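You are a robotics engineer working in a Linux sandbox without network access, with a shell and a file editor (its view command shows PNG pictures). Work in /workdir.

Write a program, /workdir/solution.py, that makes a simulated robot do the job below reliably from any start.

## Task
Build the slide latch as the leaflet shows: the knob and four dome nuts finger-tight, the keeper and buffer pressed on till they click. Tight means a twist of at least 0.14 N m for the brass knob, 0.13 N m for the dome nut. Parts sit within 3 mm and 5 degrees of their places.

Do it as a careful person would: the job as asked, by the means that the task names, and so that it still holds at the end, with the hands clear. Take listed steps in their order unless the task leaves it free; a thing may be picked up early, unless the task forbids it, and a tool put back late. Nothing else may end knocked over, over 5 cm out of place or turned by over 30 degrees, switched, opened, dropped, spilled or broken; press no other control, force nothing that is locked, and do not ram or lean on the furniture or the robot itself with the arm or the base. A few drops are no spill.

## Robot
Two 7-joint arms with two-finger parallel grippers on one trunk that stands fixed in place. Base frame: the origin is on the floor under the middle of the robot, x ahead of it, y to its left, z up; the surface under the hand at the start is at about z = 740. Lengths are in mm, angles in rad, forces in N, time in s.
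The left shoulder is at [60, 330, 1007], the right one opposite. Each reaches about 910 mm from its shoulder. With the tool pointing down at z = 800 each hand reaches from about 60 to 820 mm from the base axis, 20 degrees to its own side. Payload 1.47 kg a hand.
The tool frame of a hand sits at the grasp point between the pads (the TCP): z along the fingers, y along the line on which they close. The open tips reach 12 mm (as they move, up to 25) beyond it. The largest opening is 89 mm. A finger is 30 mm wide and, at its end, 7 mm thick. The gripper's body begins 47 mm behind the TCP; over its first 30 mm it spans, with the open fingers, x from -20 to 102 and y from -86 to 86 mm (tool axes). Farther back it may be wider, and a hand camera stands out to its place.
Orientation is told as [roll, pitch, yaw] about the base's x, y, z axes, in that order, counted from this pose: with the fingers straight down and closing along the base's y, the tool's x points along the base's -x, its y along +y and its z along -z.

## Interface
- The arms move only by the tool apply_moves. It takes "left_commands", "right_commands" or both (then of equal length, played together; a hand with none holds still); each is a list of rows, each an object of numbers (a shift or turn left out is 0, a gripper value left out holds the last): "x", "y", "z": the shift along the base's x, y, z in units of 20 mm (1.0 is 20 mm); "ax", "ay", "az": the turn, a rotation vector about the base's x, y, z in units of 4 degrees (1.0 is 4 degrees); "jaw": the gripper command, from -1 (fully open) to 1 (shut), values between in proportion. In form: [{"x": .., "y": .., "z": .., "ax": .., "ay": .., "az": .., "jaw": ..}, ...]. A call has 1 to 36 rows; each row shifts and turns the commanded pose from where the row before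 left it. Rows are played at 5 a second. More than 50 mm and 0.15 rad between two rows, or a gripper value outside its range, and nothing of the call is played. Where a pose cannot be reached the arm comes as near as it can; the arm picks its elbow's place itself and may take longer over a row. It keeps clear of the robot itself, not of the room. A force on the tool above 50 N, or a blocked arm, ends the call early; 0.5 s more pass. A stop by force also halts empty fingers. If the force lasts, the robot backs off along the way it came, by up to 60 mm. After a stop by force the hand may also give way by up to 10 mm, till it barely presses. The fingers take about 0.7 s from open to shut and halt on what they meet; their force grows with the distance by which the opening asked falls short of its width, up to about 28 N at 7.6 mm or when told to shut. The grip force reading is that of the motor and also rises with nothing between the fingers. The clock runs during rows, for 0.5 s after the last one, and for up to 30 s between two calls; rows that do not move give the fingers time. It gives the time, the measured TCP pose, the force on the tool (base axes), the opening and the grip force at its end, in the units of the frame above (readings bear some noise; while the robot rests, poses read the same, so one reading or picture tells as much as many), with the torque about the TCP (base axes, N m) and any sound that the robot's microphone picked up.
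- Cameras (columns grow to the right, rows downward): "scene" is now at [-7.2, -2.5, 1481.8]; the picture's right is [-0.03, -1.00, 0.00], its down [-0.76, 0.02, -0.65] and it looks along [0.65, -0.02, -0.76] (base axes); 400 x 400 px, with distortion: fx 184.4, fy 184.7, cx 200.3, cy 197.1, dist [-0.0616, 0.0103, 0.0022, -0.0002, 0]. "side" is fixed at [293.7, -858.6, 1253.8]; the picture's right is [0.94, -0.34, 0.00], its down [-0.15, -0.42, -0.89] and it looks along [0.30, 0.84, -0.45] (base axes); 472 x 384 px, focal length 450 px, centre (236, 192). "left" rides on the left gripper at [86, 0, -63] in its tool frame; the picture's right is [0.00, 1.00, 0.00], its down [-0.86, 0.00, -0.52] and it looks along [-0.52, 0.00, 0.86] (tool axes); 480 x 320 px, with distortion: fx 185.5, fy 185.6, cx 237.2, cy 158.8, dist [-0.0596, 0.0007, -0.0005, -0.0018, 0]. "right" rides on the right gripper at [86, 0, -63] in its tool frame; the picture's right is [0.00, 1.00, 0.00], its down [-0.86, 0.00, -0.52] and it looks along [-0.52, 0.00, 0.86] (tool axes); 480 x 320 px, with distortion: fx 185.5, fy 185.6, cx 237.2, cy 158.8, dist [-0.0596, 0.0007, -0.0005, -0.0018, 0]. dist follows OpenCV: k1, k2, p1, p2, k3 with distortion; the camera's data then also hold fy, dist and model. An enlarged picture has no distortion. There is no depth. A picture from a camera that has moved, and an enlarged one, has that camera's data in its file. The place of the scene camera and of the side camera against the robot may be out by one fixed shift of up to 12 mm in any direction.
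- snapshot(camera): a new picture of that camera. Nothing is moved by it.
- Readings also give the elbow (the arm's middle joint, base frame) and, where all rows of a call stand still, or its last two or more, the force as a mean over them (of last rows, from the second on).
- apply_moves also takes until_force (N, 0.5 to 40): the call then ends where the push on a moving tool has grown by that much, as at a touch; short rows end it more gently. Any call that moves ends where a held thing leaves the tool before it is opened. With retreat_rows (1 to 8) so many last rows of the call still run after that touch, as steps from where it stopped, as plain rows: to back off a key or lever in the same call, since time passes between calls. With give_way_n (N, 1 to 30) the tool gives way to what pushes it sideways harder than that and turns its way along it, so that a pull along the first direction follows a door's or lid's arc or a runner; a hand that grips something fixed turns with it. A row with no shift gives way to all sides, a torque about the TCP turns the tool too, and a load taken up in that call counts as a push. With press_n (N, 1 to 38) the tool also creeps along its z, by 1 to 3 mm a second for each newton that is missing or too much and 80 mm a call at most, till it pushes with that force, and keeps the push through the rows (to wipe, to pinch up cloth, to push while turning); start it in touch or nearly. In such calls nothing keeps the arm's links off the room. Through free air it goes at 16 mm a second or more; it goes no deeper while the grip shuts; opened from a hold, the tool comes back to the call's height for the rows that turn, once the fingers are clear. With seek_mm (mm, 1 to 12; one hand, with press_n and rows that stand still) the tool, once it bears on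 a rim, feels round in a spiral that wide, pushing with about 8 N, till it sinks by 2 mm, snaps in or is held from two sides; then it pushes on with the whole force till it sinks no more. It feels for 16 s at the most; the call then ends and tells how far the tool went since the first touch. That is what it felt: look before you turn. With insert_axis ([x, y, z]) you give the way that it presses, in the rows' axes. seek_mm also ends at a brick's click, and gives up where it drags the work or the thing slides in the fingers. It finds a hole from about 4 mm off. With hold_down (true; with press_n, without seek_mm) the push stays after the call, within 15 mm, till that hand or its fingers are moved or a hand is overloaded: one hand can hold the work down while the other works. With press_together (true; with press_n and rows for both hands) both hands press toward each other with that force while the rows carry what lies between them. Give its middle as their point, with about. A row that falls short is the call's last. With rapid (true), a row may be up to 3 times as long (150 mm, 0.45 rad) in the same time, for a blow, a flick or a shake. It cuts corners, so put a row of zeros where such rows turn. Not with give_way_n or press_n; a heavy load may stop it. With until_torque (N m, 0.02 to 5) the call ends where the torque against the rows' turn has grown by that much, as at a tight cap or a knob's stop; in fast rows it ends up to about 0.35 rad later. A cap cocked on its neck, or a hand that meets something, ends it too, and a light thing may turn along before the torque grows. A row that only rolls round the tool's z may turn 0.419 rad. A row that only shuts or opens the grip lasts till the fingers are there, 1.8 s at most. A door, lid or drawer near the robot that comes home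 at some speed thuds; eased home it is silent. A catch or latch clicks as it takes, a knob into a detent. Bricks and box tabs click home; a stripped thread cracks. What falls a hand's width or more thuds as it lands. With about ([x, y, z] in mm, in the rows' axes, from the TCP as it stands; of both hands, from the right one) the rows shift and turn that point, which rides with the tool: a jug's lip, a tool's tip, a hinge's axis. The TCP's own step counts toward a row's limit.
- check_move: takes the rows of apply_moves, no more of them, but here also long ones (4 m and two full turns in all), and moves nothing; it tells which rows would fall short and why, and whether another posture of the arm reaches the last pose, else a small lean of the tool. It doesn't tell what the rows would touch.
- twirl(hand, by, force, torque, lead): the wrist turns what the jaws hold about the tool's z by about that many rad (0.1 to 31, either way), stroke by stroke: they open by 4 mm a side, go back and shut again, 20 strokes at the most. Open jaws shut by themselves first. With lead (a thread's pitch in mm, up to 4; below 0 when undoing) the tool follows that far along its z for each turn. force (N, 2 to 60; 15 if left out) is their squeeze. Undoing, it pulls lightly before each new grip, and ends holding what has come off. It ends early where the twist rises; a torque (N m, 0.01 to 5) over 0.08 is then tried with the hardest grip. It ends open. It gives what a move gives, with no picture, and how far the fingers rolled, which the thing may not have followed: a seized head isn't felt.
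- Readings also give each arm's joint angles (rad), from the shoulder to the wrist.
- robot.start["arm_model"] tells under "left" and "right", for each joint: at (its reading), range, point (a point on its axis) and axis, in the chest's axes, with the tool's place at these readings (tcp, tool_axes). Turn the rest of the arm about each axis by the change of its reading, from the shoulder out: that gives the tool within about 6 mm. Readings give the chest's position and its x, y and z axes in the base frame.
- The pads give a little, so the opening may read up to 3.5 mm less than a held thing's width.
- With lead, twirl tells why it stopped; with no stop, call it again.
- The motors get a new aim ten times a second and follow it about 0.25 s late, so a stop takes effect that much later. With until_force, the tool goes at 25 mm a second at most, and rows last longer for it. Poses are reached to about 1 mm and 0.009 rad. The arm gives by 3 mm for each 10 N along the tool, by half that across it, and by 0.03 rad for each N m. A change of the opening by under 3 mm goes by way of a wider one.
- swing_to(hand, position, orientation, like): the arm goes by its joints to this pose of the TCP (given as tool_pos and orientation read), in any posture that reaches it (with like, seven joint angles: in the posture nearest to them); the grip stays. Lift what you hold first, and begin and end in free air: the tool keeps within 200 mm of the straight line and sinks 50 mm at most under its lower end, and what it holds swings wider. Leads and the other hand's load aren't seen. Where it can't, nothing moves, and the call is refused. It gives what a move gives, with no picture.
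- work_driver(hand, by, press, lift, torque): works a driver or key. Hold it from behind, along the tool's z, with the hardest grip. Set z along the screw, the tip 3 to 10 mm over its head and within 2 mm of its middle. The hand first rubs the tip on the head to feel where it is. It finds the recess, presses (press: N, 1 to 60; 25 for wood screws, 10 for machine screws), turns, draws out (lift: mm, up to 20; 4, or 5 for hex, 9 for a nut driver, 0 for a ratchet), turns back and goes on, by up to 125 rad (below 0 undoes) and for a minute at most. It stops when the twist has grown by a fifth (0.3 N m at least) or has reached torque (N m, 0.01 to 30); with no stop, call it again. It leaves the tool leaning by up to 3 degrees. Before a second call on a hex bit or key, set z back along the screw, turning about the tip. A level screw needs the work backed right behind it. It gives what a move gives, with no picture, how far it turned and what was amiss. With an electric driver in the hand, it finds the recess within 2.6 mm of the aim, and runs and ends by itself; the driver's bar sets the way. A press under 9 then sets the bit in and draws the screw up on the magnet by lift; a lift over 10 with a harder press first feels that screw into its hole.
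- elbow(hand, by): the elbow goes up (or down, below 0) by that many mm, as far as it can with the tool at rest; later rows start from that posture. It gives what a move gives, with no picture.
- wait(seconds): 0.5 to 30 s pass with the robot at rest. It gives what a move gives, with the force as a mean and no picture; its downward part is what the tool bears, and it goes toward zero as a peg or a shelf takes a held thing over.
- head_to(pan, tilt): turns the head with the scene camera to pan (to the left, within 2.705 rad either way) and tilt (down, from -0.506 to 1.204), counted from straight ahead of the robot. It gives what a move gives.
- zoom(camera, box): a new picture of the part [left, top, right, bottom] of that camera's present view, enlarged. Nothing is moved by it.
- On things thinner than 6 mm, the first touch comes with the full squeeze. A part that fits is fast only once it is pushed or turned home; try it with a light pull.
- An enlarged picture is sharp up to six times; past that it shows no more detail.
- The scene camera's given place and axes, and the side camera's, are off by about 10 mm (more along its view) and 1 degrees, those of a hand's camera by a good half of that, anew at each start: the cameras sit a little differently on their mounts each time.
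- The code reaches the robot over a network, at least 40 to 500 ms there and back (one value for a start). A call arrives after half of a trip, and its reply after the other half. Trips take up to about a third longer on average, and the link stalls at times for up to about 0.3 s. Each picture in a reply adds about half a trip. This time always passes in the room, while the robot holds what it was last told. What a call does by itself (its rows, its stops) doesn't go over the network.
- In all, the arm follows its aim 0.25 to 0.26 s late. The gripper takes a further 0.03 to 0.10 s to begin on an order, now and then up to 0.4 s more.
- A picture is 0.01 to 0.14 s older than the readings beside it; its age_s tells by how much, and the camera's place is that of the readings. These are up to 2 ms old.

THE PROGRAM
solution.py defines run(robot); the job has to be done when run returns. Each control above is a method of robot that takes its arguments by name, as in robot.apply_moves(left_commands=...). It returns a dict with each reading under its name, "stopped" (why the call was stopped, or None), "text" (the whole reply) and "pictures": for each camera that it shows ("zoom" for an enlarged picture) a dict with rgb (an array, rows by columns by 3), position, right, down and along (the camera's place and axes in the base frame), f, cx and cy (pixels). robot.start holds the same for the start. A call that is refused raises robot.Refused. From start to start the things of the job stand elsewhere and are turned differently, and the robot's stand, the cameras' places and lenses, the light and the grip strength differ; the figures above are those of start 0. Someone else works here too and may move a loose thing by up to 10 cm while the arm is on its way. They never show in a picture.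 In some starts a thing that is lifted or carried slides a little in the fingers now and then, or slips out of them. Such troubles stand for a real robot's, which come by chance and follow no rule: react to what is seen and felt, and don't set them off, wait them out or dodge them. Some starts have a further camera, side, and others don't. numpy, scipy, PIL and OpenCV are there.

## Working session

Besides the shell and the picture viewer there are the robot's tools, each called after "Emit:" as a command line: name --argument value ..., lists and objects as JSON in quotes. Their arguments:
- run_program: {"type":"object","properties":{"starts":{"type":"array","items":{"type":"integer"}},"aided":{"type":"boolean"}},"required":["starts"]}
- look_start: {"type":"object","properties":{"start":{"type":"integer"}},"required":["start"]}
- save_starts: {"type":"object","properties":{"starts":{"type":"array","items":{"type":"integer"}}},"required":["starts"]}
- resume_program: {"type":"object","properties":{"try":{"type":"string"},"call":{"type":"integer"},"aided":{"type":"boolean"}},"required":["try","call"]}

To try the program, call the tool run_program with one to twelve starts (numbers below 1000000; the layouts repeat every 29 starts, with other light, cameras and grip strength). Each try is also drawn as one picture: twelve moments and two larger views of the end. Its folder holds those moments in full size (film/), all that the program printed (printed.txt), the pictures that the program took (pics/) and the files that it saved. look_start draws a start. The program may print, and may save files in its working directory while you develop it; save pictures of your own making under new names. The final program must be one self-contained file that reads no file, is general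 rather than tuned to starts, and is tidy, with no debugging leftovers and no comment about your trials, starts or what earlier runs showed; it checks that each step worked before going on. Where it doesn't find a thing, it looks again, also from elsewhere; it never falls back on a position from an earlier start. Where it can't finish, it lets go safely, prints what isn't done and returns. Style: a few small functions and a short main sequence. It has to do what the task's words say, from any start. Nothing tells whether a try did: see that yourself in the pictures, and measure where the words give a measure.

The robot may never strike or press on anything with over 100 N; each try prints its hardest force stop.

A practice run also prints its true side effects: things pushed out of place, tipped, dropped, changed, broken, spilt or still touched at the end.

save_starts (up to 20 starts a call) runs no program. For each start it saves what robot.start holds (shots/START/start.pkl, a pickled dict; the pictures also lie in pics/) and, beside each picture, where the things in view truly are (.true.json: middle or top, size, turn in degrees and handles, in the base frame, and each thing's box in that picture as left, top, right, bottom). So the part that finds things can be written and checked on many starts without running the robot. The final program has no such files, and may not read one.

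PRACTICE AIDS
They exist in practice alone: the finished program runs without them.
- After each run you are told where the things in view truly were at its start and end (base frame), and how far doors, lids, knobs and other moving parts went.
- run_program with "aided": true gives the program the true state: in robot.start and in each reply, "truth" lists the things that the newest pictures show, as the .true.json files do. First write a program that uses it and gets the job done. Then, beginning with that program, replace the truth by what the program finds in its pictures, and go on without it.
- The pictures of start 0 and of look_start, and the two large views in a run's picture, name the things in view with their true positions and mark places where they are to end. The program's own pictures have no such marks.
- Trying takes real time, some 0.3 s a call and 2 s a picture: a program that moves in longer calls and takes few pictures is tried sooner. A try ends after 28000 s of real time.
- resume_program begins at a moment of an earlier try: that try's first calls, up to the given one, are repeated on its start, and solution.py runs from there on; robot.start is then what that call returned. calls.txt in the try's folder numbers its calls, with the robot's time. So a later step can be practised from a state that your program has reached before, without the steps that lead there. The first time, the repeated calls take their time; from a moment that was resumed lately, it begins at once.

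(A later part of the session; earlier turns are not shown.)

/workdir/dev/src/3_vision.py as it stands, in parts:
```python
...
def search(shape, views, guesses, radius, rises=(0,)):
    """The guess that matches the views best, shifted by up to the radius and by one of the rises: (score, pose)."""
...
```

```bash
cd /workdir; cat dev/src/8_handling* dev/src/9_main*; cat dev/build.sh dev/debug.py dev/dbg0.py dev/ed.py dev/load.py
```

```text
# ---------------------------------------------------------------- moving and looking about

def travel(arm, bench, target, opening=None):
    """Takes the hand and its load to the target, above all that stands in the way."""
    for other in arm.link.arms:
        if other is not arm:
            park(other, bench)
    points, gap, step = hand_points(round(opening or arm.opening)), 35, 35
    if arm.load:
        points, gap, step = np.vstack([points, carry(arm.load.hold, lattice(arm.load.part.kind.bounds, 6))]), 18, 20
    heights = Room(bench).wide
    poses = [arm.pose] + arm.path(target, step)
    needs = np.array([pose[2, 3] + max(0, gap - clearance(heights, pose, points)) for pose in poses])
    apart = np.abs(np.arange(len(poses)) - np.arange(len(poses))[:, None])
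    levels = (needs - 0.8 * step * np.maximum(apart - 1, 0)).max(1)
    way = [raised(pose, level - pose[2, 3]) for pose, level in zip(poses, levels)]
    down = [raised(target, height) for height in np.arange(0, levels[-1] - target[2, 3], 0.8 * step)[::-1]]
    arm.follow([arm.drawn_in(pose) for pose in arm.path(way[0], step) + way[1:] + down], opening)


def park(arm, bench):
    if norm(shift_between(arm.pose, arm.rest)) > 30:
        travel(arm, bench, arm.rest)
    if arm.tangled:
        arm.untangle()


def look_down(arms, bench, x, y, height=340):
    """Scans the table around a place from above."""
    arm = min(arms, key=lambda arm: abs(y - arm.shoulder[1]))
    pose = frame(yaw=PI, pitch=0.35) @ DOWN
    pose[:3, 3] = (x, y, TABLE_Z + height) - (pose @ arm.mount)[:3, 3]
    travel(arm, bench, pose, 60)
    bench.scan(arm.look(carry(arm.pose @ arm.mount, box((-70, 70), (-80, 20), (100,))), bench.fixed()))


def survey(arms, bench, columns=(-170, 50, 270), rows=(60, -160), height=340):
    for index, column in enumerate(columns):
        for row in rows[::(-1) ** index]:
            look_down(arms, bench, bench.base[0, 3] + row, bench.base[1, 3] + column, height)
    debug("survey", [(part.kind.name, *part.pose[:2, 3].round().astype(int).tolist()) for part in bench.loose])


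def overview(arms, bench):
    """A picture of the whole base, always from the same place."""
    arm = min(arms, key=lambda arm: abs(bench.base[1, 3] - arm.shoulder[1]))
    pose = frame(yaw=PI, pitch=0.35) @ DOWN
    pose[:3, 3] = raised(bench.base, 240)[:3, 3] - (pose @ arm.mount)[:3, 3]
    for other in arms:
        if other.tangled:
            park(other, bench)
    travel(arm, bench, pose, 60)
    arm.settle(pose, 1)
    return arm.look(carry(bench.base, box((-160, 160), (-70, 70), (0,))))


def look_around(arms, bench, part):
    """Close views of a part's place from three sides."""
    point, size = part.middle, np.ptp(part.kind.bounds, axis=0).max()
    arm, heights = min(arms, key=lambda arm: abs(point[1] - arm.shoulder[1])), Room(bench).wide
    around = point + box(*[(-0.5 * size - 18, 0.5 * size + 18)] * 2, (0,))
    views = []
    for spin in (-1.7, 0, 1.7):
        poses = (arm.viewpoint(point, distance + size / 3, spin, -0.1) for distance in (150, 190, 240, 300))
        pose = next((pose for pose in poses if clearance(heights, pose, hand_points(FULL_OPENING)) > 20), None)
        if pose is not None:
            travel(arm, bench, pose, FULL_OPENING)
            views.append(arm.look(around, bench.solids(part)))
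    return views


def find(arms, bench, kind):
    """The loose parts of a kind. If none is known, it looks closer at what is unexplained, then all over."""
    def known():
        return [part for part in bench.loose if part.kind is kind]

    for blob in sorted(blobs(bench.clutter, 100, 6000), key=np.sum):
        if not known():
            row, column = ndimage.center_of_mass(blob)
            look_down(arms, bench, 1050 - row, 700 - column, 250)
    if not known():
        survey(arms, bench, (-260, -100, 60, 220, 380), (110, -50, -210), 290)
    if not known():
        raise Trouble(f"no {kind.name} is to be seen")
    return known()


# ---------------------------------------------------------------- taking and leaving parts

HOVER = 40


@dataclass
class Load:
    """A part in a hand, and its pose in the tool frame."""
    arm: Arm
    part: Part
    hold: np.ndarray
    width: float
    share: float  # how much of its edges showed when it was taken

    @property
    def pose(self):
        return self.arm.pose @ self.hold

    def tool_for(self, pose):
        return pose @ inv(self.hold)

    def best_turn(self, room, pose):
        return room.best_turn(self.arm, self.part.kind, self.hold, self.width, pose)

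    def check(self):
        if abs(self.arm.opening - self.width) > 3:
            raise Trouble(f"the {self.part.kind.name} has left the fingers")

    def look(self, bench):
        """Looks whether the part has slid between the pads."""
        kind = self.part.kind
        view = self.arm.look(Part(kind, self.pose).surroundings(10), bench.solids())
        self.check()
        tool, pivot = self.arm.pose, frame(z=tip_depth(self.width) - 4)

        def slid(x):
            return pivot @ nudge(x) @ inv(pivot) @ self.hold

        options = []
        for drop in (0, 2.5, 5):
            start = np.array([0, 0, drop, 0, 0, 0])
            x, share = fit(kind.shape, [view], lambda x, _: tool @ slid(start + x), (0.2, 0.2, 1, 0.003, 0.03, 0.003),
                           (1.5, 1, 1, 0.7, 0.5, 0.5))
            options.append((share - 0.06 * (drop > 0) - 0.01 * drop, slid(start + x)))
        share, hold = max(options, key=lambda option: option[0])
        debug("  in hand", round(share, 2), round(self.share, 2), (hold - self.hold)[:3, 3], 1000 * turn_between(self.hold, hold))
        if share < min(0.5, 0.7 * self.share):
            raise Trouble(f"the {kind.name} sits askew in the fingers")
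        self.hold = hold

    def bring(self, bench, pose, height):
        """Carries the part to this height over the pose, or one that looks the same; gives that pose."""
        room = Room(bench)
        for _ in range(3):
            cost, pose = self.best_turn(room, pose)
            if cost == np.inf:
                break
            hold = self.hold
            travel(self.arm, bench, self.tool_for(raised(pose, height)))
            self.look(bench)
            if norm(shift_between(hold, self.hold)) < 1.5 and norm(turn_between(hold, self.hold)) < 0.04:
                return pose
        raise Trouble(f"the {self.part.kind.name} cannot be put down as it is held")

    def release(self):
        self.arm.relax()
        self.part.pose = self.pose
        self.arm.set_jaws(self.width + 10)
        self.arm.load = None
        self.arm.move(raised(self.arm.pose, HOVER), 15)


def approach(arms, bench, kind, seat):
    """Brings a hand over a part of this kind and looks till the part is seen twice in one place; gives the plan."""
    plan = min((plan_pick(arms, Room(bench, part), part, seat) for part in find(arms, bench, kind)),
               key=lambda plan: plan.cost)
    part, arm = plan.part, plan.grip.arm
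    if arm.tangled:
        park(arm, bench)
    for looks in range(5):
        if plan.cost == np.inf:
            raise Trouble(f"no hand can get at the {kind.name}")
        arm, before = plan.grip.arm, part.pose
        travel(arm, bench, raised(part.pose @ plan.grip.pose, HOVER), plan.grip.opening)
        share = spot(part, arm.look(part.surroundings(14), bench.solids(part)))
        debug("  spot", kind.name, arm.side, part.pose[:2, 3], round(share, 2), (part.pose - before)[:2, 3], round(yaw_of(inv(before) @ part.pose), 2), 'tilt', plan.grip.tilt, 'cost', round(plan.cost, 1))
        if share < 0.5:
            bench.loose.remove(part)
            raise Trouble(f"the {kind.name} is not where it was")
        room = Room(bench, part)
        if room.grip_cost(plan.grip, part.pose) > room.grip_cost(plan.grip, before) + 0.5:
            plan = plan_pick(arms, room, part, seat)
        elif looks and norm(shift_between(before, part.pose)) < 1.5:
            return plan
    raise Trouble(f"the {kind.name} does not lie still")


def close_on(arm, target):
    """Lowers the open hand from just above the target, and shuts it there."""
    arm.settle(raised(target, min(HOVER, arm.pose[2, 3] - target[2, 3])), 1.2)
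    if arm.feel(raised(target, 2), 5, 3):
        raise Trouble("something is in the fingers' way")
    arm.settle(target, 0.8)
    arm.set_jaws(0)


def take(bench, part, grip):
    """Takes the part, from just above it."""
    arm = grip.arm
    close_on(arm, part.pose @ grip.pose)
    if abs(arm.opening - grip.handle.width) > 2.5:
        raise Trouble(f"the fingers missed the {part.kind.name}")
    before = part.pose
    share = spot(part, arm.look(part.surroundings(10), bench.solids(part)), 8)
    debug("  taken", arm.opening, arm.read("finger_force"), round(share, 2), (inv(arm.pose) @ part.pose - inv(grip.pose))[:3, 3], (inv(arm.pose) @ before - inv(grip.pose))[:3, 3])
    if share < 0.5:
        raise Trouble(f"the {part.kind.name} is not between the pads as it should be")
    bench.loose.remove(part)
    arm.load = Load(arm, part, inv(arm.pose) @ part.pose, arm.opening, share)
    return arm.load


def set_aside(arms, bench, load, seat):
    """Sets the part down on a free place of the table."""
    place = plan_spot(arms, bench, load, seat)
    debug("  aside", place[:2, 3])
    try:
        place = load.bring(bench, place, 12)
    except Trouble:
        load.check()
    load.arm.feel(load.tool_for(raised(place, -12)), 4)
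    load.release()
    load.part.pose = frame(*load.part.pose[:2, 3], TABLE_Z, yaw_of(load.part.pose))
    bench.loose.append(load.part)


# ---------------------------------------------------------------- joining

def lower(load, seat, force=5):
    """Lowers the part till it meets something; gives its height over the seat."""
    load.arm.feel(raised(load.arm.pose, seat[2, 3] - load.pose[2, 3] - 2 - force / 3), force, 1)
    load.check()
    debug("  lower", force, (load.pose - seat)[:3, 3], load.arm.read("contact_force"), load.arm.link.sounds[-1:])
    return load.pose[2, 3] - seat[2, 3]


def seek(load):
    """Feels round for the hole, with the part bearing on its rim."""
    reply = load.arm.play([load.arm.pose], press_n=9, seek_mm=3, insert_axis=PLUMB)
    debug("  seek", reply)
    load.arm.relax()


def holds(arm):
    """Tries a light pull."""
    arm.relax(1.5)
    start = arm.pose
    stopped = arm.feel(raised(start, 8), 5, 0.6)
    debug("  pull", stopped, shift_between(start, arm.pose), arm.read("contact_force"), arm.link.sounds[-2:])
    return stopped or shift_between(start, arm.pose)[2] < 3.5


def drop_in(load, seat):
    if lower(load, seat) < 1.3:
        return True
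    seek(load)
    return lower(load, seat) < 1.6


def start_thread(load, seat):
    lower(load, seat, 4)
    turns = [turned(load.arm.pose, load.pose[:3, 3], (0, 0, -turn)) for turn in np.linspace(0, FIRST_TURN, 6)]
    load.arm.play(turns, press_n=4, insert_axis=PLUMB)
    debug("  turned", (load.pose - seat)[:3, 3], load.arm.read("contact_force"))
    return holds(load.arm)


def click_in(load, seat):
    sounds = load.arm.link.sounds
    for force in (5, 9, 12, 15):
        if "snap" not in sounds[-1:] and lower(load, seat, force) > 3 and force == 12:
            seek(load)
    return holds(load.arm) and "snap" in sounds[-1:]


JOINTS = {"loose": drop_in, "thread": start_thread, "snap": click_in}


def join(bench, load, seat):
    """Puts the part on its seat and lets go."""
    kind, arm = load.part.kind, load.arm
    arm.link.sounds.clear()
    for _ in range(3):
        seat = load.bring(bench, seat, kind.entry + 8)
        arm.move(load.tool_for(raised(seat, kind.entry)), 5)
        arm.settle(load.tool_for(raised(seat, kind.entry)), 0.6)
        if JOINTS[kind.joint](load, seat):
            load.release()
            return
        arm.move(raised(arm.pose, kind.entry + 8), 5)
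    raise Trouble(f"the {kind.name} does not go onto its seat")


# ---------------------------------------------------------------- screwing

TIGHT = 0.19


class Stroke:
    """A hand's way round the axis of a threaded part."""

    def __init__(self, grip, part, angle):
        self.grip, self.arm, self.angle = grip, grip.arm, angle
        self.axis, self.start = part.pose[:3, 3], part.pose @ grip.pose

    @property
    def done(self):
        return wrap(yaw_of(self.start @ DOWN) - yaw_of(self.arm.pose @ DOWN) - self.angle / 2) + self.angle / 2

    def arc(self, end, step):
        turns = np.linspace(self.done, end, int(abs(end - self.done) / step) + 2)[1:]
        return [turned(self.start, self.axis, (0, 0, -turn)) for turn in turns]

    def twist(self):
        """The torque in N m with which the hand tightens the part."""
        lever = (self.arm.pose[:3, 3] - self.axis) / 1000
        return (self.arm.read("ft_torque") + np.cross(lever, self.arm.read("contact_force")))[2]

    def regrip(self):
        self.arm.play(self.arc(0, 0.35) + [self.start] * 2 + [0], rapid=True)

    def turn(self):
        """Turns the part to the end of the stroke, or till it is tight, and lets go; tells whether it is tight."""
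        for _ in range(4):
            way = self.arc(self.angle, 0.3)
            if not self.arm.play(way + way[-1:] * 2 + [self.grip.opening], until_torque=0.15, rapid=True):
                return False
            tight = self.creep()
            if tight or self.done > self.angle - 0.05:
                break
        self.arm.set_jaws(self.grip.opening)
        return tight

    def creep(self):
        """Turns on bit by bit while the twist grows; tells whether it has got up to TIGHT."""
        twists = []
        while self.done < self.angle + 0.5 and len(twists) < 16 and (len(twists) < 5 or np.mean(twists[-3:]) > 0.04):
            self.arm.play(self.arc(self.done + 0.045, 1))
            twists.append(self.twist())
            if len(twists) > 2 and np.mean(twists[-3:]) > TIGHT:
                debug("  creep", round(self.done, 2), np.array(twists), self.arm.opening)
                return True
        debug("  creep in vain", round(self.done, 2), np.array(twists), self.arm.opening)
        return False


def tighten(arms, bench, part):
    """Runs a started nut or knob down its thread, stroke by stroke, till it is tight."""
    grip, angle = plan_strokes(arms, Room(bench, part), part)
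    arm, stroke = grip.arm, Stroke(grip, part, angle)
    debug("  strokes", arm.side, grip.tilt, round(np.degrees(angle)))
    travel(arm, bench, raised(stroke.start, HOVER), grip.opening)
    close_on(arm, stroke.start)
    for count in range(int(7 * 2 * PI / angle)):
        if abs(arm.opening - grip.handle.width) > 3.2:
            raise Trouble(f"the fingers missed the {part.kind.name}")
        debug("    stroke", count, arm.opening, arm.read("contact_force"), (arm.pose - stroke.start)[:3, 3])
        tight = stroke.turn()
        part.pose = frame(*stroke.axis, yaw_of(arm.pose @ inv(grip.pose)))
        if tight:
            debug("  tight after", round((count * angle + stroke.done) / 2 / PI, 2), "turns")
            arm.move(raised(arm.pose, HOVER), 15)
            return arm
        stroke.regrip()
    raise Trouble(f"the {part.kind.name} does not come tight")
# ---------------------------------------------------------------- the job

def inspect(arm, bench, part):
    """Looks at a part on the base; gives its pose and the share of its edges found."""
    view = arm.look(part.surroundings(10), bench.solids(part))
    pose, share = refine(part.kind.shape, [view], part.pose, (1, 1, 1, 0.01, 0.01, 0.03))
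    debug("  seen", round(share, 2), (pose - part.pose)[:3, 3], 1000 * turn_between(part.pose, pose))
    return pose, share


def place(arms, bench, kind, seat):
    """Fetches a part and puts it on its seat, by way of the table if the first grip does not suit."""
    for _ in range(3):
        plan = approach(arms, bench, kind, seat)
        load = take(bench, plan.part, plan.grip)
        if plan.direct:
            join(bench, load, seat)
            part = load.part
            part.pose = frame(*seat[:3, 3], yaw_of(part.pose))
            bench.built.append(part)
            if kind.joint != "thread":
                inspect(load.arm, bench, part)
            return part
        set_aside(arms, bench, load, seat)
    raise Trouble(f"no grip on the {kind.name} suits its seat")


def recover(arms, bench, seat):
    """Frees the hands and looks over the table where they were."""
    for arm in arms:
        if norm(shift_between(arm.pose, arm.rest)) > 30:
            x, y, _ = arm.pose[:3, 3]
            arm.relax()
            if arm.load and abs(arm.opening - arm.load.width) < 3:
                set_aside(arms, bench, arm.load, seat)
            arm.load = None
            arm.set_jaws(min(arm.opening + 10, FULL_OPENING))
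            look_down(arms, bench, x, y, 300)


def persist(action, arms, bench, seat, *arguments):
    """Tries the action again after each trouble, six times in all."""
    for attempt in range(4):
        try:
            if attempt:
                recover(arms, bench, seat)
            return action(arms, bench, *arguments)
        except Trouble as trouble:
            print(f"Trouble: {trouble}.")
    raise Trouble("giving up")


def set_up(arms):
    """Finds the base, sets both hands' cameras against it and looks over the table."""
    right, left = arms
    left.move(left.rest)
    bench = Bench(calibrate(right, find_base(right), 10))
    park(right, bench)
    calibrate(left, bench.base, 0.05)
    debug("base", bench.base[:3, 3], 1000 * (yaw_of(bench.base) + PI / 2))
    survey(arms, bench, (270, 50, -170))
    return bench


def stud_seat(arms, bench, seat):
    """The knob's seat, moved along with the bar as that lies now."""
    bar = next(part for part in bench.built if part.kind is BAR)
    arm = min(arms, key=lambda arm: abs(seat[1, 3] - arm.shoulder[1]))
    travel(arm, bench, arm.viewpoint(seat[:3, 3], 170))
    view = arm.look(bar.surroundings(15), bench.solids(bar))
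    before = bar.pose
    share = spot(bar, view, 25)
    debug("  bar", round(share, 2), (bar.pose - before)[:3, 3])
    along = (inv(seat) @ bar.pose)[0, 3]
    bar.pose = shifted(before, shift_between(before, seat @ frame(along)) * (1, 1, 0))
    return seat @ frame(along)


def run(robot):
    arms = Link(robot).arms
    bench = set_up(arms)
    try:
        for kind, seat in STEPS:
            seat = bench.base @ seat
            debug("STEP", kind.name, seat[:2, 3], "t", arms[0].link.state["clock"])
            overview(arms, bench)
            if kind is KNOB:
                seat = stud_seat(arms, bench, seat)
            part = persist(place, arms, bench, seat, kind, seat)
            if kind.joint == "thread":
                inspect(persist(tighten, arms, bench, seat, part), bench, part)
        overview(arms, bench)
    except Trouble as trouble:
        print(trouble)
    for arm in arms:
        park(arm, bench)
#!/bin/bash
# usage: build.sh MAXDIGIT extra.py...
cd /workdir; n=$1; shift
(for f in dev/src/[1-$n]*.py; do cat $f; echo; echo; done; cat "$@" dev/debug.py) > solution.py
python3 -m py_compile solution.py && rm -rf __pycache__
# ================================================================ development harness
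import pickle as _pickle, time as _time, traceback as _tb, copy as _copy
np.set_printoptions(precision=2, suppress=True, linewidth=200)


class Recorder:
    def __init__(self, robot):
        self._r = robot; self.start = robot.start; self.Refused = robot.Refused; self.log = []
        if 'left' not in (self.start.get('pictures') or {}):
            lens = dict(f=185.5, cx=237.2, cy=158.8, dist=[-0.06, 0.0007], rgb=np.zeros((320, 480, 3), np.uint8))
            self.start = dict(self.start, pictures=dict(left=lens, right=lens))

    def __getattr__(self, name):
        def call(**kw):
            try:
                reply = getattr(self._r, name)(**kw)
            except self._r.Refused as e:
                self.log.append((name, kw, str(e)))
                raise
            self.log.append((name, kw, dict(reply, pictures={k: dict(p, rgb=None) for k, p in (reply.get('pictures') or {}).items()})))
            return reply
        return call


_run = run
_VIEWS = []
_look = Arm.look


def _logged_look(self, points, screens=()):
    import sys
    v = _look(self, points, screens)
    f = sys._getframe(1); L = f.f_locals
    part = L.get('part')
    _VIEWS.append(dict(n=len(REC.log), side=self.side, who=f.f_code.co_name, focal=v.focal, centre=v.centre, camera=v.camera,
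                       screens=v.screens, tool=self.pose, opening=self.opening, kind=part and part.kind.name, pose=part and part.pose.copy(),
                       base=L['bench'].base if 'bench' in L else None))
    return v


Arm.look = _logged_look


def run(robot):
    global REC
    REC = rec = Recorder(robot)
    t0 = _time.time()
    try:
        _run(rec)
    except Exception:
        _tb.print_exc(file=__import__('sys').stdout)
    finally:
        if type(robot).__name__ != 'Replay':
            _pickle.dump((robot.start, rec.log), open('log.pkl', 'wb'))
            _pickle.dump(_VIEWS, open('views.pkl', 'wb'))
        print('calls', len(rec.log), 'pictures', sum(n == 'zoom' for n, _, _ in rec.log), 'real s', round(_time.time() - t0))
VERBOSE = False
def debug(*a):
    if VERBOSE or not str(a[0]).startswith("    ?"):
        print(f'[{len(REC.log)}]' if 'REC' in globals() else '', *a)
def edit(p, *pairs):
    p='/workdir/dev/src/'+p; s=open(p).read()
    for a,b in pairs:
        if isinstance(a,tuple):
            i=s.index(a[0]); j=s.index(a[1],i) if a[1] else len(s); s=s[:i]+b+s[j:]
        else:
            assert a in s,(p,a); s=s.replace(a,b)
    open(p,'w').write(s)
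import glob, pickle, sys
import numpy as np
from PIL import Image
np.set_printoptions(precision=2, suppress=True, linewidth=200)
def source(upto=9):
    return ''.join(open(f).read() for f in sorted(glob.glob('/workdir/dev/src/*.py')) if int(f.split('/')[-1][0])<=upto)
def views(run, View):
    d,truth,b = pickle.load(open(f'/workdir/runs/{run}/views.pkl','rb')); out={}
    for k,vs in d.items():
        out[k]=[]
        for s in vs:
            v=View.__new__(View); v.__dict__.update(s); v.rgb=v.rgb.astype(np.float32); out[k].append(v)
    return out,truth,b
def sheet(ims, cols, path='/tmp/m.png', scale=1):
    ims=[np.clip(i,0,255).astype(np.uint8) for i in ims]
    ims=[np.dstack([i]*3) if i.ndim==2 else i for i in ims]
    h=max(i.shape[0] for i in ims); w=max(i.shape[1] for i in ims)
    W=np.zeros((h*((len(ims)+cols-1)//cols),w*cols,3),np.uint8)
    for k,i in enumerate(ims): W[(k//cols)*h:(k//cols)*h+i.shape[0],(k%cols)*w:(k%cols)*w+i.shape[1]]=i
    im=Image.fromarray(W)
    if scale!=1: im=im.resize((int(im.width*scale),int(im.height*scale)),Image.LANCZOS)
    im.save(path)
def overlay(v, shape, pose, text=''):
    import cv2
    im=np.clip(v.rgb,0,255).astype(np.uint8).copy()
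    if shape is not None:
        for p in v.contour(shape,pose)[1]: cv2.circle(im,(int(p[0]*16),int(p[1]*16)),10,(0,255,255),-1,cv2.LINE_AA,4)
    cv2.putText(im,text,(3,12),0,0.42,(255,255,0),1,cv2.LINE_AA)
    return im
def logged(run, View):
    """Views logged by the harness, with their pictures."""
    import cv2
    out=[]
    files=sorted(glob.glob(f'/workdir/runs/{run}/pics/*_zoom.png'),key=lambda f:int(f.split('/')[-1].split('_')[0]))
    S=pickle.load(open(f'/workdir/runs/{run}/views.pkl','rb'))
    for s,f in zip(S,files[len(files)-len(S):]):
        rgb=np.array(Image.open(f).convert('RGB'))
        v=View(cv2.GaussianBlur(rgb.astype(np.float32),(0,0),0.8),s['focal'],s['centre'],s['camera'],s['screens']); v.meta=s; out.append(v)
    return out
```

```bash
cat /tmp/e.py; cd /workdir; cat dev/e8.py dev/showlog.py dev/showviews.py
```

```text
import sys; sys.path.insert(0,'/workdir/dev')
from ed import edit
edit('2_shapes.py',
('''    entry: float  # the height over its seat at which it is still clear of it
''','''    entry: float  # the height over its seat at which it is still clear of it
    waist: float  # the height at which it is taken when it has fallen
'''),
('PI, 7, "loose"','PI, 7, 8, "loose"'),('PI, 15, "loose"','PI, 15, 5, "loose"'),
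('guide_shape(), "dark", PI, 34, "loose", (Handle','guide_shape(), "dark", PI, 34, 15, "loose", (Handle'),
('PI / 3, 14, "thread"','PI / 3, 14, 5, "thread"'),('0, 11, "thread"','0, 11, 29, "thread"'),('0, 14, "snap"','0, 14, 9, "snap"'),
('PI, 14, "snap", (Handle','PI, 14, 15, "snap",\n              (Handle'),
('''    def surroundings(self, margin):''','''    @property
    def standing(self):
        """Whether it stands upright on the table."""
        return tilt_of(self.pose) < 0.1 and self.pose[2, 3] < TABLE_Z + 3

    @property
    def aloft(self):
        """Whether it lies on the base or leans on it."""
        return np.vstack(self.solids)[:, 2].max() > TABLE_Z + 43

    def offset(self, seat):
        """How far it is from the seat, in the seat's axes."""
        return (inv(seat) @ self.pose)[:3, 3]

    def seated(self, seat):
        play = 2.2, 15 if self.kind is BAR else 2.2, 1.8
        aligned = self.kind.period < PI or abs(wrap(yaw_of(self.pose) - yaw_of(seat), PI)) < 0.07
        return (np.abs(self.offset(seat)) < play).all() and tilt_of(self.pose) < 0.06 and aligned

    def surroundings(self, margin):'''))
edit('6_bench.py',
(("        for kind in KINDS:\n            for guesses","    def parts(self):"),'''        for kind, radius in product(KINDS, (1, 0.25 * np.sqrt(blob.sum()) + 8)):
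            guesses = self.guesses(kind, blob)
            if guesses:
                part = Part(kind, search(kind.shape, [self.view], guesses, radius)[1])
                share = locate(part, self.view, radius / 10)
                score = self.overlap(part) * (0.6 + 0.4 * share)
                if score > best:
                    best, found = score, part
        return found

    def guesses(self, kind, blob):
        """Poses in which an upright part of this kind might make up the blob."""
        middle, sides, angle = cv2.minAreaRect(cv2.findNonZero(np.uint8(blob)))
        if not 0.7 < max(sides) / kind.size < 2.2 + 15 / kind.size or self.colours[kind.colour][blob].mean() < 0.2:
            return []
        if kind.size > 60:
            yaws = -np.radians(angle + 90 * (sides[1] > sides[0])) + np.arange(-7, 8) * 2.2 / kind.size
        else:
            yaws = np.arange(0, kind.period + 0.01, 0.13)
        x, y, _ = self.top.ground(np.array(middle), TABLE_Z + kind.bounds[:, 2].mean())
        return [frame(x, y, TABLE_Z, yaw) for yaw in yaws]

'''),
("2 / np.ptp(part.kind.bounds, axis=0).max())","2 / part.kind.size)"),
(("RESTS = frame()","class Bench"),'''RESTS = frame(), frame(pitch=PI / 2), frame(pitch=1.85), frame(pitch=PI), frame(roll=PI / 2)


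def rough_poses(part, views, heights):
    """Where a part might lie near its place: the best match for each way of lying and each quarter turn."""
    kind, (x, y, _) = part.kind, part.middle
    floors = map_values(heights, part.middle + lattice(box(*[(-kind.size / 2, kind.size / 2)] * 2, (0,)), 4))
    rises = np.arange(0, floors.min() - floors.max() - 1, -2)
    leans = np.array((0, 0.35, 0.7) if np.ptp(floors) else (0,)) * min(1, 80 / kind.size)
    for rest, lean, quarter in product(RESTS, leans, range(4)):
        if np.ptp(carry(rest, kind.bounds)[:, 2]) < 45:
            yaws = quarter * PI / 2 + np.arange(0, PI / 2, min(0.2, 5 / kind.size))
            guesses = [kind.lying(frame(yaw=yaw, roll=lean) @ rest, x, y, floors.max()) for yaw in yaws]
            yield search(kind.shape, views, guesses, 11 + kind.size / 5, rises)[1]


def climb(kind, views, pose):
    """Tips and turns a pose by ever smaller steps while it matches the views better."""
    for step in (0.3, 0.3, 0.15, 0.15, 0.07):
        middle = Part(kind, pose).middle
        turns = box(*[(0, -step, step)] * 3) * min(1, 40 / kind.size)
        _, pose = search(kind.shape, views, [turned(pose, middle, turn) for turn in turns], 3, np.arange(-4.5, 5, 1.5))
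    return pose


def identify(part, views, heights):
    """Finds how a part lies near its place on this map of heights; gives the share of its edges found."""
    shape, floor = part.kind.shape, cv2.erode(heights, disc(7))

    def judged(pose):
        pose, share = refine(shape, views, pose, (2, 2, 2, 0.1, 0.1, 0.1), (2, 2, 1.5, 1.5, 1, 1, 0.7, 0.5, 0.5))
        count = sum(len(view.contour(shape, pose)[0]) for view in views)
        sunk = np.clip(-clearance(floor, pose, shape.points) - 1.5, 0, 5)
        return share * count / (count + 30) + 0.05 * (tilt_of(pose) < 0.3) - 0.05 * sunk, share, pose

    options = sorted(map(judged, rough_poses(part, views, heights)), key=lambda option: option[0])
    options += [judged(climb(part.kind, views, pose)) for _, _, pose in options[-3:]]
    for score, share, pose in sorted(options, key=lambda option: -option[0])[:12]: debug("    ? rest", round(score, 2), round(share, 2), Part(part.kind, pose).middle, round(np.degrees(tilt_of(pose))))
    _, share, part.pose = max(options, key=lambda option: option[0])
    return share


'''),
('''        self.table, self.clutter, self.card = np.zeros((3,) + MAP_SIZE, bool)
''','''        self.fallen = set()  # the kinds of which a part may no longer stand upright
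        self.picture = None  # of the base, before the present step
        self.table, self.clutter, self.card, self.bare = np.zeros((4,) + MAP_SIZE, bool)
'''),
('''        self.table |= sight.shown
''','''        self.bare |= sight.shown & ~self.table & rest & ~self.clutter
        self.table |= sight.shown

    def strays(self, kind):
        """Places where a lost part of this kind may lie, first those that were once seen bare."""
        found = [(self.bare[blob].mean(), (1050, 700) - np.array(ndimage.center_of_mass(blob)))
                 for blob in blobs(self.clutter, kind.size ** 2 / 25 + 80, 6000)]
        found += [(0.5, part.middle[:2]) for part in self.loose if map_values(self.bare, [part.middle]).all()]
        return [place for _, place in sorted(found, key=lambda item: -item[0]) if place[1] < self.base[1, 3] + 400]
'''),
("        kept = [part for part in self.loose if (sight.odd | ~sight.shown)[sight.outline(part)].mean() > 0.6]",
 "        kept = [part for part in self.loose\n                if part.aloft or (sight.odd | ~sight.shown)[sight.outline(part)].mean() > 0.6]"),
)
edit('7_plan.py',
("class Room:",'''@dataclass
class WaistGrip(Grip):
    """A grip on a fallen part, tilted about its waist."""
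    depth: float = 0  # how far the tips reach beyond the waist
    waist: float = 0

    @cached_property
    def pose(self):
        return (frame(0, 0, self.waist, self.turn + self.handle.yaw + PI / 2, self.tilt) @ DOWN
                @ frame(self.aside, 0, self.depth - tip_depth(self.handle.width)))


class Room:'''),
('''        return 0.6 * cramped + 0.3 * across ** 2 + 0.1 * arm.spin(pose) ** 2 + 0.4 * (arm.stretch(pose) / REACH) ** 12
''','''        outward, sideways, _ = carry(frame(yaw=-arm.heading(pose[:3, 3])), pose[:3, 2])
        bent = 3 * (min(outward, 0) ** 2 + sideways ** 2) ** 2
        return (0.6 * cramped + 0.3 * across ** 2 + bent + 0.1 * arm.spin(pose) ** 2
                + 0.4 * (arm.stretch(pose) / REACH) ** 12)
'''),
("    direct: bool  # whether this grip can take the part to its seat\n","    detours: int  # how often the part must be set down on the way to its seat\n"),
('''    kind, best = part.kind, Plan(np.inf, part, None, False)
    for aside, tilt, arm''','''    if not part.standing:
        return plan_rescue(arms, room, part)
    kind, best = part.kind, Plan(np.inf, part, None, 9)
    for aside, tilt, arm'''),
("Plan(total, part, grip, onward < DETOUR)","Plan(total, part, grip, int(onward >= DETOUR))"),
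(("def plan_spot(","def plan_strokes"),'''def ways_down(kind, hold, width):
    """The ways to leave a held part on the table, the best first: (detours then left, drop, pose)."""
    ways = []
    for quarter in (0, 1, -1, 2):
        rest = kind.lying(frame(roll=quarter * PI / 2) @ frame(yaw=-np.arctan2(hold[1, 1], hold[1, 0])), 0, 0, TABLE_Z)
        drop = max(0, TABLE_Z + 1.2 - carry(rest @ inv(hold), hand_points(round(width + 10)))[:, 2].min())
        if drop < 14 and np.ptp(carry(rest, kind.bounds)[:, 2]) < 45:
            ways.append((abs(quarter), drop, rest))
    return ways


def plan_rescue(arms, room, part):
    """The best way to take a part that lies on its side, upside down or on the base."""
    kind, best = part.kind, Plan(np.inf, part, None, 9)
    for handle, turn, tilt in product(kind.handles, kind.turns, np.arange(-31, 32) / 10):
        tool = part.pose @ WaistGrip(None, handle, turn, tilt).pose
        if handle.width < 10 or abs(tool[2, 1]) > 0.45 or tool[2, 2] > -0.4:
            continue
        span = np.ptp(carry(frame(yaw=-handle.yaw), kind.bounds)[:, 1])
        for aside, depth in product(np.arange(-3, 4) * max(4, span / 8), (3, 5, 8, 12)):
            hold = inv(WaistGrip(None, handle, turn, tilt, aside, 0, depth, kind.waist).pose)
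            cost = 1.5 * (1 + tool[2, 2]) + 2 * abs(tool[2, 1]) + 2 * (aside / (span / 2 + 8)) ** 2 + 4 / depth
            if cost + DETOUR > best.cost or carry(hold, kind.bounds)[:, 2].min() < -42:
                continue
            for left, drop, _ in ways_down(kind, hold, handle.width)[:1]:
                cost += DETOUR * (1 + 2 * left) + 0.15 * drop
                for arm, play in product(arms, (16, 9)) if cost < best.cost else ():
                    grip = WaistGrip(arm, handle, turn, tilt, aside, play, depth, kind.waist)
                    total = cost + room.grip_cost(grip, part.pose) + 5 / (grip.opening - handle.width)
                    if total < best.cost:
                        best = Plan(total, part, grip, left + 1)
    return best


def free_places(bench, room, kind, rest):
    """Poses on the bare table for a part that rests like this, the handiest first."""
    ideal = min(bench.base[0, 3] - 130, 520), bench.base[1, 3] / 2, 0
    table, footprint = morph(bench.table, cv2.MORPH_ERODE, 41), lattice(carry(rest, kind.bounds), 6)
    for shift in sorted(box(np.arange(-200, 101, 20), np.arange(-300, 301, 20), (0,)), key=norm):
        for yaw in np.arange(8) * PI / 4:
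            place = frame(*ideal + shift, yaw)
            if map_values(table, carry(place, footprint)).all() and clearance(room.wide, place, footprint) > -0.1:
                yield place @ rest


def plan_spot(arms, bench, load, seat):
    """A free place on the table for the held part, from which it can be taken on: (pose, drop)."""
    room, kind, options = Room(bench), load.part.kind, []
    for left, drop, rest in ways_down(kind, load.hold, load.width):
        for place in free_places(bench, room, kind, rest):
            cost = room.cost(load.arm, load.tool_for(raised(place, drop)), load.width + 10)
            if cost < min([option[0] for option in options], default=np.inf) - 0.1:
                further = plan_pick(arms, room, Part(kind, place), seat).detours - left
                options.append((cost + DETOUR * max(further, 0), place, drop))
                if options[-1][0] < 0.9 or len(options) > 30:
                    break
        if options:
            return min(options, key=lambda option: option[0])[1:]
    raise Trouble(f"there is no room to set the {kind.name} down")


'''))
edit('8_handling.py',
("    point, size = part.middle, np.ptp(part.kind.bounds, axis=0).max()","    point, size = part.middle, part.kind.size"),
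(("def find(arms, bench, kind):","# ---------------------------------------------------------------- taking"),'''def examine(arms, bench, part):
    """Looks closely how a part lies near its place; tells whether it is there, and notes that."""
    bench.loose = [other for other in bench.loose if other is not part]
    heights = bench.heights(cluttered=False)
    share = identify(part, look_around(arms, bench, part), heights)
    debug("  examined", part.kind.name, round(share, 2), part.middle, "tilt", round(np.degrees(tilt_of(part.pose))))
    if share < 0.62:
        return False
    if part.standing:
        part.pose = frame(*part.pose[:2, 3], TABLE_Z, yaw_of(part.pose))
    bench.add(part)
    return True


def find(arms, bench, kind, seat):
    """The loose part of this kind to take next. If none is known, it looks at what else lies about, then all over."""
    for wide in (False, True):
        if wide:
            survey(arms, bench, (-260, -100, 60, 220, 380), (110, -50, -210), 290)
        known = [part for part in bench.loose if part.kind is kind]
        for part in sorted(known, key=lambda part: -np.inf if part.aloft else plan_pick(arms, Room(bench, part), part, seat).cost):
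            if part.aloft or kind not in bench.fallen or examine(arms, bench, part):
                return part
        for x, y in bench.strays(kind):
            part = Part(kind, kind.lying(frame(), x, y, TABLE_Z))
            bench.loose = [other for other in bench.loose if norm(other.middle[:2] - (x, y)) > 1] 
            if examine(arms, bench, part):
                return part
    raise Trouble(f"no {kind.name} is to be seen")


'''))
NAMES={'liner':'nylon liner','slide bar':'slide bar','guide':'bolt guide','dome nut':'dome nut','knob':'brass knob','buffer':'rubber buffer','keeper':'brass keeper'}
EXTRA=[]
_heights=Bench.heights
def _h(self, without=None):
    h=_heights(self,without)
    for c,r,z in EXTRA:
        m=np.zeros(MAP_SIZE,np.uint8); cv2.circle(m,tuple(int(v) for v in on_map(c)),int(r),1,-1); h=np.maximum(h,m*np.float32(z))
    return h
Bench.heights=_h
def truth(): 
    return next(r for n,_,r in REC.log[::-1] if n=='zoom').get('truth',[])
def run(robot):
    import pickle
    arms = Link(robot).arms
    seed=int(abs(robot.start['left_tool_pos'][0]*977+robot.start['right_tool_pos'][1]*131)); rng=np.random.default_rng(seed)
    bench = set_up(arms); k=int(rng.choice([0,1,2,2,3,3,4,5,5,6,7])); events=[]
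    print('k',k)
    for kind, seat in STEPS[:k]:
        seat = bench.base @ seat
        part = persist(place, arms, bench, seat, kind, seat)
        if kind.joint == "thread": part.pose=raised(part.pose,7)
    todo=[s for s in STEPS[k:]]
    for kind,seat in todo:
      try:
        seat=bench.base@seat
        overview(arms,bench); n0=len(REC.log); before=truth()
        plan=approach(arms,bench,kind,seat); load=take(bench,plan.part,plan.grip); arm=load.arm
        on_base=rng.random()<0.6 and sum(e['on_base'] for e in events)<5
        if on_base:
            at_seat=rng.random()<0.3
            target=raised(seat,kind.entry+8) if at_seat else bench.base@frame(rng.uniform(-130,130),rng.uniform(-45,45),47+22*(k>5)+rng.uniform(0,8),rng.uniform(-3,3))
            target=load.best_turn(Room(bench),target)[1]; tool=load.tool_for(target)
            while clearance(Room(bench).tight,tool,np.vstack([hand_points(round(load.width+14)),carry(load.hold,lattice(kind.bounds,6))]))<3 and not (at_seat and not EXTRA): tool=raised(tool,3)
        else:
            target=raised(plan_spot(arms,bench,load,seat),30+rng.uniform(0,20)); tool=load.tool_for(target)
            if kind is not BAR:
                for s in rng.permutation([0.9,0.8,-0.45]):
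                    t=turned(tool,target[:3,3],s*tool[:3,1])
                    if Room(bench).cost(arm,t,load.width+14)<9: tool=t; break
        travel(arm,bench,tool); where=load.pose[:3,3]
        arm.set_jaws(load.width+14); arm.load=None
        arm.move(raised(arm.pose,50))
        overview(arms,bench); n1=len(REC.log); T=truth()
        n2=None
        if not on_base or not any(t['name']==NAMES[kind.name] and t['centre'][2]>770 and all(norm(np.subtract(t['centre'],b['centre']))>4 for b in before) for t in T):
            look_down(arms,bench,where[0],where[1],300); n2=len(REC.log); T=truth()
        T=[t for t in T if t['name']==NAMES[kind.name] and all(norm(np.subtract(t['centre'],b['centre']))>4 for b in before)]
        if not T: print('lost',kind.name); continue
        t=min(T,key=lambda t:norm(t['centre']-where)); c=np.array(t['centre'])
        bench.loose=[p for p in bench.loose if norm(p.middle[:2]-c[:2])>15]
        part=Part(kind,frame(*c+np.r_[rng.uniform(-5,5,2),-kind.bounds[:,2].mean()]))
        EXTRA.append((c,np.ptp(kind.bounds,axis=0).max()*(0.5 if kind is not BAR else 0.25),t['foot_top_z'][1]))
        n3=len(REC.log); look_around(arms,bench,part)
        events.append(dict(kind=kind.name,on_base=c[2]>770,n=(n0,n1,n2,n3,len(REC.log)),truth=t,guess=part.pose,base=bench.base,built=[(p.kind.name,p.pose) for p in bench.built]))
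        print('EVENT',kind.name,t['centre'],t['tilt'])
        pickle.dump(events,open('events.pkl','wb'))
      except Trouble as e:
        print('trouble',e)
        for arm in arms:
            arm.relax(); arm.set_jaws(min(89,arm.opening+10)); arm.load=None
    print('\n'*0+'.'*1200)
def debug(*a): pass
import pickle,sys,numpy as np
s,log=pickle.load(open(f'/workdir/runs/{sys.argv[1]}/log.pkl','rb'))
for i in range(int(sys.argv[2]),min(len(log),int(sys.argv[3]))+1):
    n,k,r=log[i-1]
    side='left' if 'left_commands' in k else 'right' if 'right_commands' in k else None
    if isinstance(r,str): print(i,n,'REFUSED',r); continue
    if not side: print(i,n,r.get('clock','')); continue
    ex=' | '.join(l for l in r['text'].split('\n') if not l.startswith(('left_','right_','clock','chest','head pan','stopped','right joints allow','left joints allow')))
    print(i,r['clock'],side[0],len(k[side+'_commands']),{a:b for a,b in k.items() if 'commands' not in a and a!='insert_axis'},r[side+'_tool_pos'],r[side+'_orientation'],r[side+'_contact_force'],r[side+'_ft_torque'][2],r[side+'_width'],(r['stopped'] or '')[11:75],ex[:200])
import sys; sys.path.insert(0,'/workdir/dev')
from load import *
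exec(source(9))
K={k.name:k for k in KINDS}
V={v.meta['n']:v for v in logged(sys.argv[1],View)}
ims=[]
for n in map(int,sys.argv[2:]):
    v=V[min(V,key=lambda m:abs(m-n))]; m=v.meta
    ims.append(overlay(v,K[m['kind']].shape if m['kind'] else None,m['pose'],f"{m['n']} {m['who']} {m['side']}"))
sheet(ims,min(3,len(ims)),scale=0.9)
```

```bash
cd /workdir; ls runs | tail -30; for d in runs/026*; do echo $d; done | head -3; python3 - <<'E'
import glob,re,collections
S=collections.defaultdict(list)
for f in glob.glob('/workdir/runs/026*/printed.txt')+glob.glob('/workdir/runs/026*/*/printed.txt'):
    k=None
    for l in open(f):
        m=re.search(r'STEP (\D+?) \[',l)
        if m:k=m.group(1)
        if '  seen ' in l: S[k].append(l.split('seen')[1].strip())
for k,v in S.items():
    print(k,len(v)); 
    for x in sorted(v)[:5]: print('   ',x)
E
```

```text
025_start13
025_start2
025_start3
025_start4
025_start5
025_start7
025_start8
025_start9
026_start29
026_start30
026_start31
026_start32
026_start33
026_start35
026_start36
026_start38
026_start39
026_start40
026_start42
026_start43
027_start58
027_start59
027_start60
027_start63
027_start65
027_start66
027_start67
027_start68
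027_start69
027_start70
runs/026_start29
runs/026_start30
runs/026_start31
liner 22
    0.91 [ 0.69 -0.32 -0.13] [ 2.47  0.39 -3.46]
    0.94 [-0.19 -0.02  0.02] [ 0.5   0.04 -7.42]
    0.95 [ 0.27 -0.13 -0.14] [-0.3  -4.23  5.58]
    0.95 [ 0.58  0.21 -0.16] [-0.42 -1.21 -3.66]
    0.96 [ 0.4  -0.38 -0.47] [ 0.52 -0.96  5.08]
slide bar 11
    0.78 [ 0.57  0.28 -0.83] [-1.09  1.1   4.89]
    0.83 [ 0.13  0.46 -0.39] [ 0.8  -0.21  0.93]
    0.83 [ 0.87  0.62 -0.11] [1.07 0.43 5.85]
    0.86 [ 0.23 -0.24 -0.59] [-3.01 -0.27 -2.53]
    0.88 [ 0.27  0.01 -0.22] [ 1.53  0.82 -1.58]
guide 18
    0.78 [-0.05 -0.02 -0.42] [ 0.12 -5.22 -1.51]
    0.82 [-0.51 -0.44 -0.52] [ 2.19 -6.56 -0.01]
    0.83 [-0.14  0.47 -0.4 ] [-0.86 -7.58 -3.93]
    0.84 [ 0.28  0.38 -0.47] [-1.49 -6.99 -1.46]
    0.84 [-0.25 -0.44 -0.59] [ 2.31 -6.72  3.28]
dome nut 32
    0.69 [-0.04  0.37  0.11] [-0.55 -0.31  2.37]
    0.74 [-0.01  0.22 -0.03] [-0.36 -0.8  18.56]
    0.75 [-0.33  0.15 -0.25] [ 0.26 -0.46  4.23]
    0.78 [-0.13 -0.26 -0.17] [0.24 0.9  0.42]
    0.8 [ 0.21  0.06 -0.25] [ 0.46 -0.64  7.57]
knob 8
    0.75 [-0.43  0.67 -0.56] [-0.9   2.15  0.19]
    0.89 [ 0.25  1.05 -0.02] [0.95 0.82 0.09]
    0.9 [-0.07 -0.13  0.27] [ 1.29 -0.19 -0.07]
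    0.9 [-0.15 -0.54  0.44] [ 1.04 -0.42 -0.27]
    0.92 [-0.11 -0.28  0.57] [ 0.46 -0.26  0.  ]
buffer 8
    0.76 [-0.33  0.01 -0.24] [0.98 0.39 0.06]
    0.78 [-0.17  0.17 -0.31] [ 1.02  0.66 -0.13]
    0.81 [-0.05  0.23 -0.39] [-3.19 -1.08  0.01]
    0.84 [-0.4   0.44 -0.18] [ 0.48 -0.96 -0.05]
    0.85 [ 0.17  0.33 -0.32] [-1.39 -1.31 -0.11]
keeper 8
    0.81 [-0.09 -0.07 -0.92] [ 2.11 -5.57 -6.21]
    0.87 [-0.35  0.07 -0.81] [-3.35 -4.2   2.02]
    0.9 [ 0.02  0.02 -0.37] [-0.6  -9.54 -0.44]
    0.92 [-0.1   0.06 -0.73] [ -3.12 -10.     0.66]
    0.92 [-0.82 -0.   -0.6 ] [-1.88 -5.34  0.87]
```

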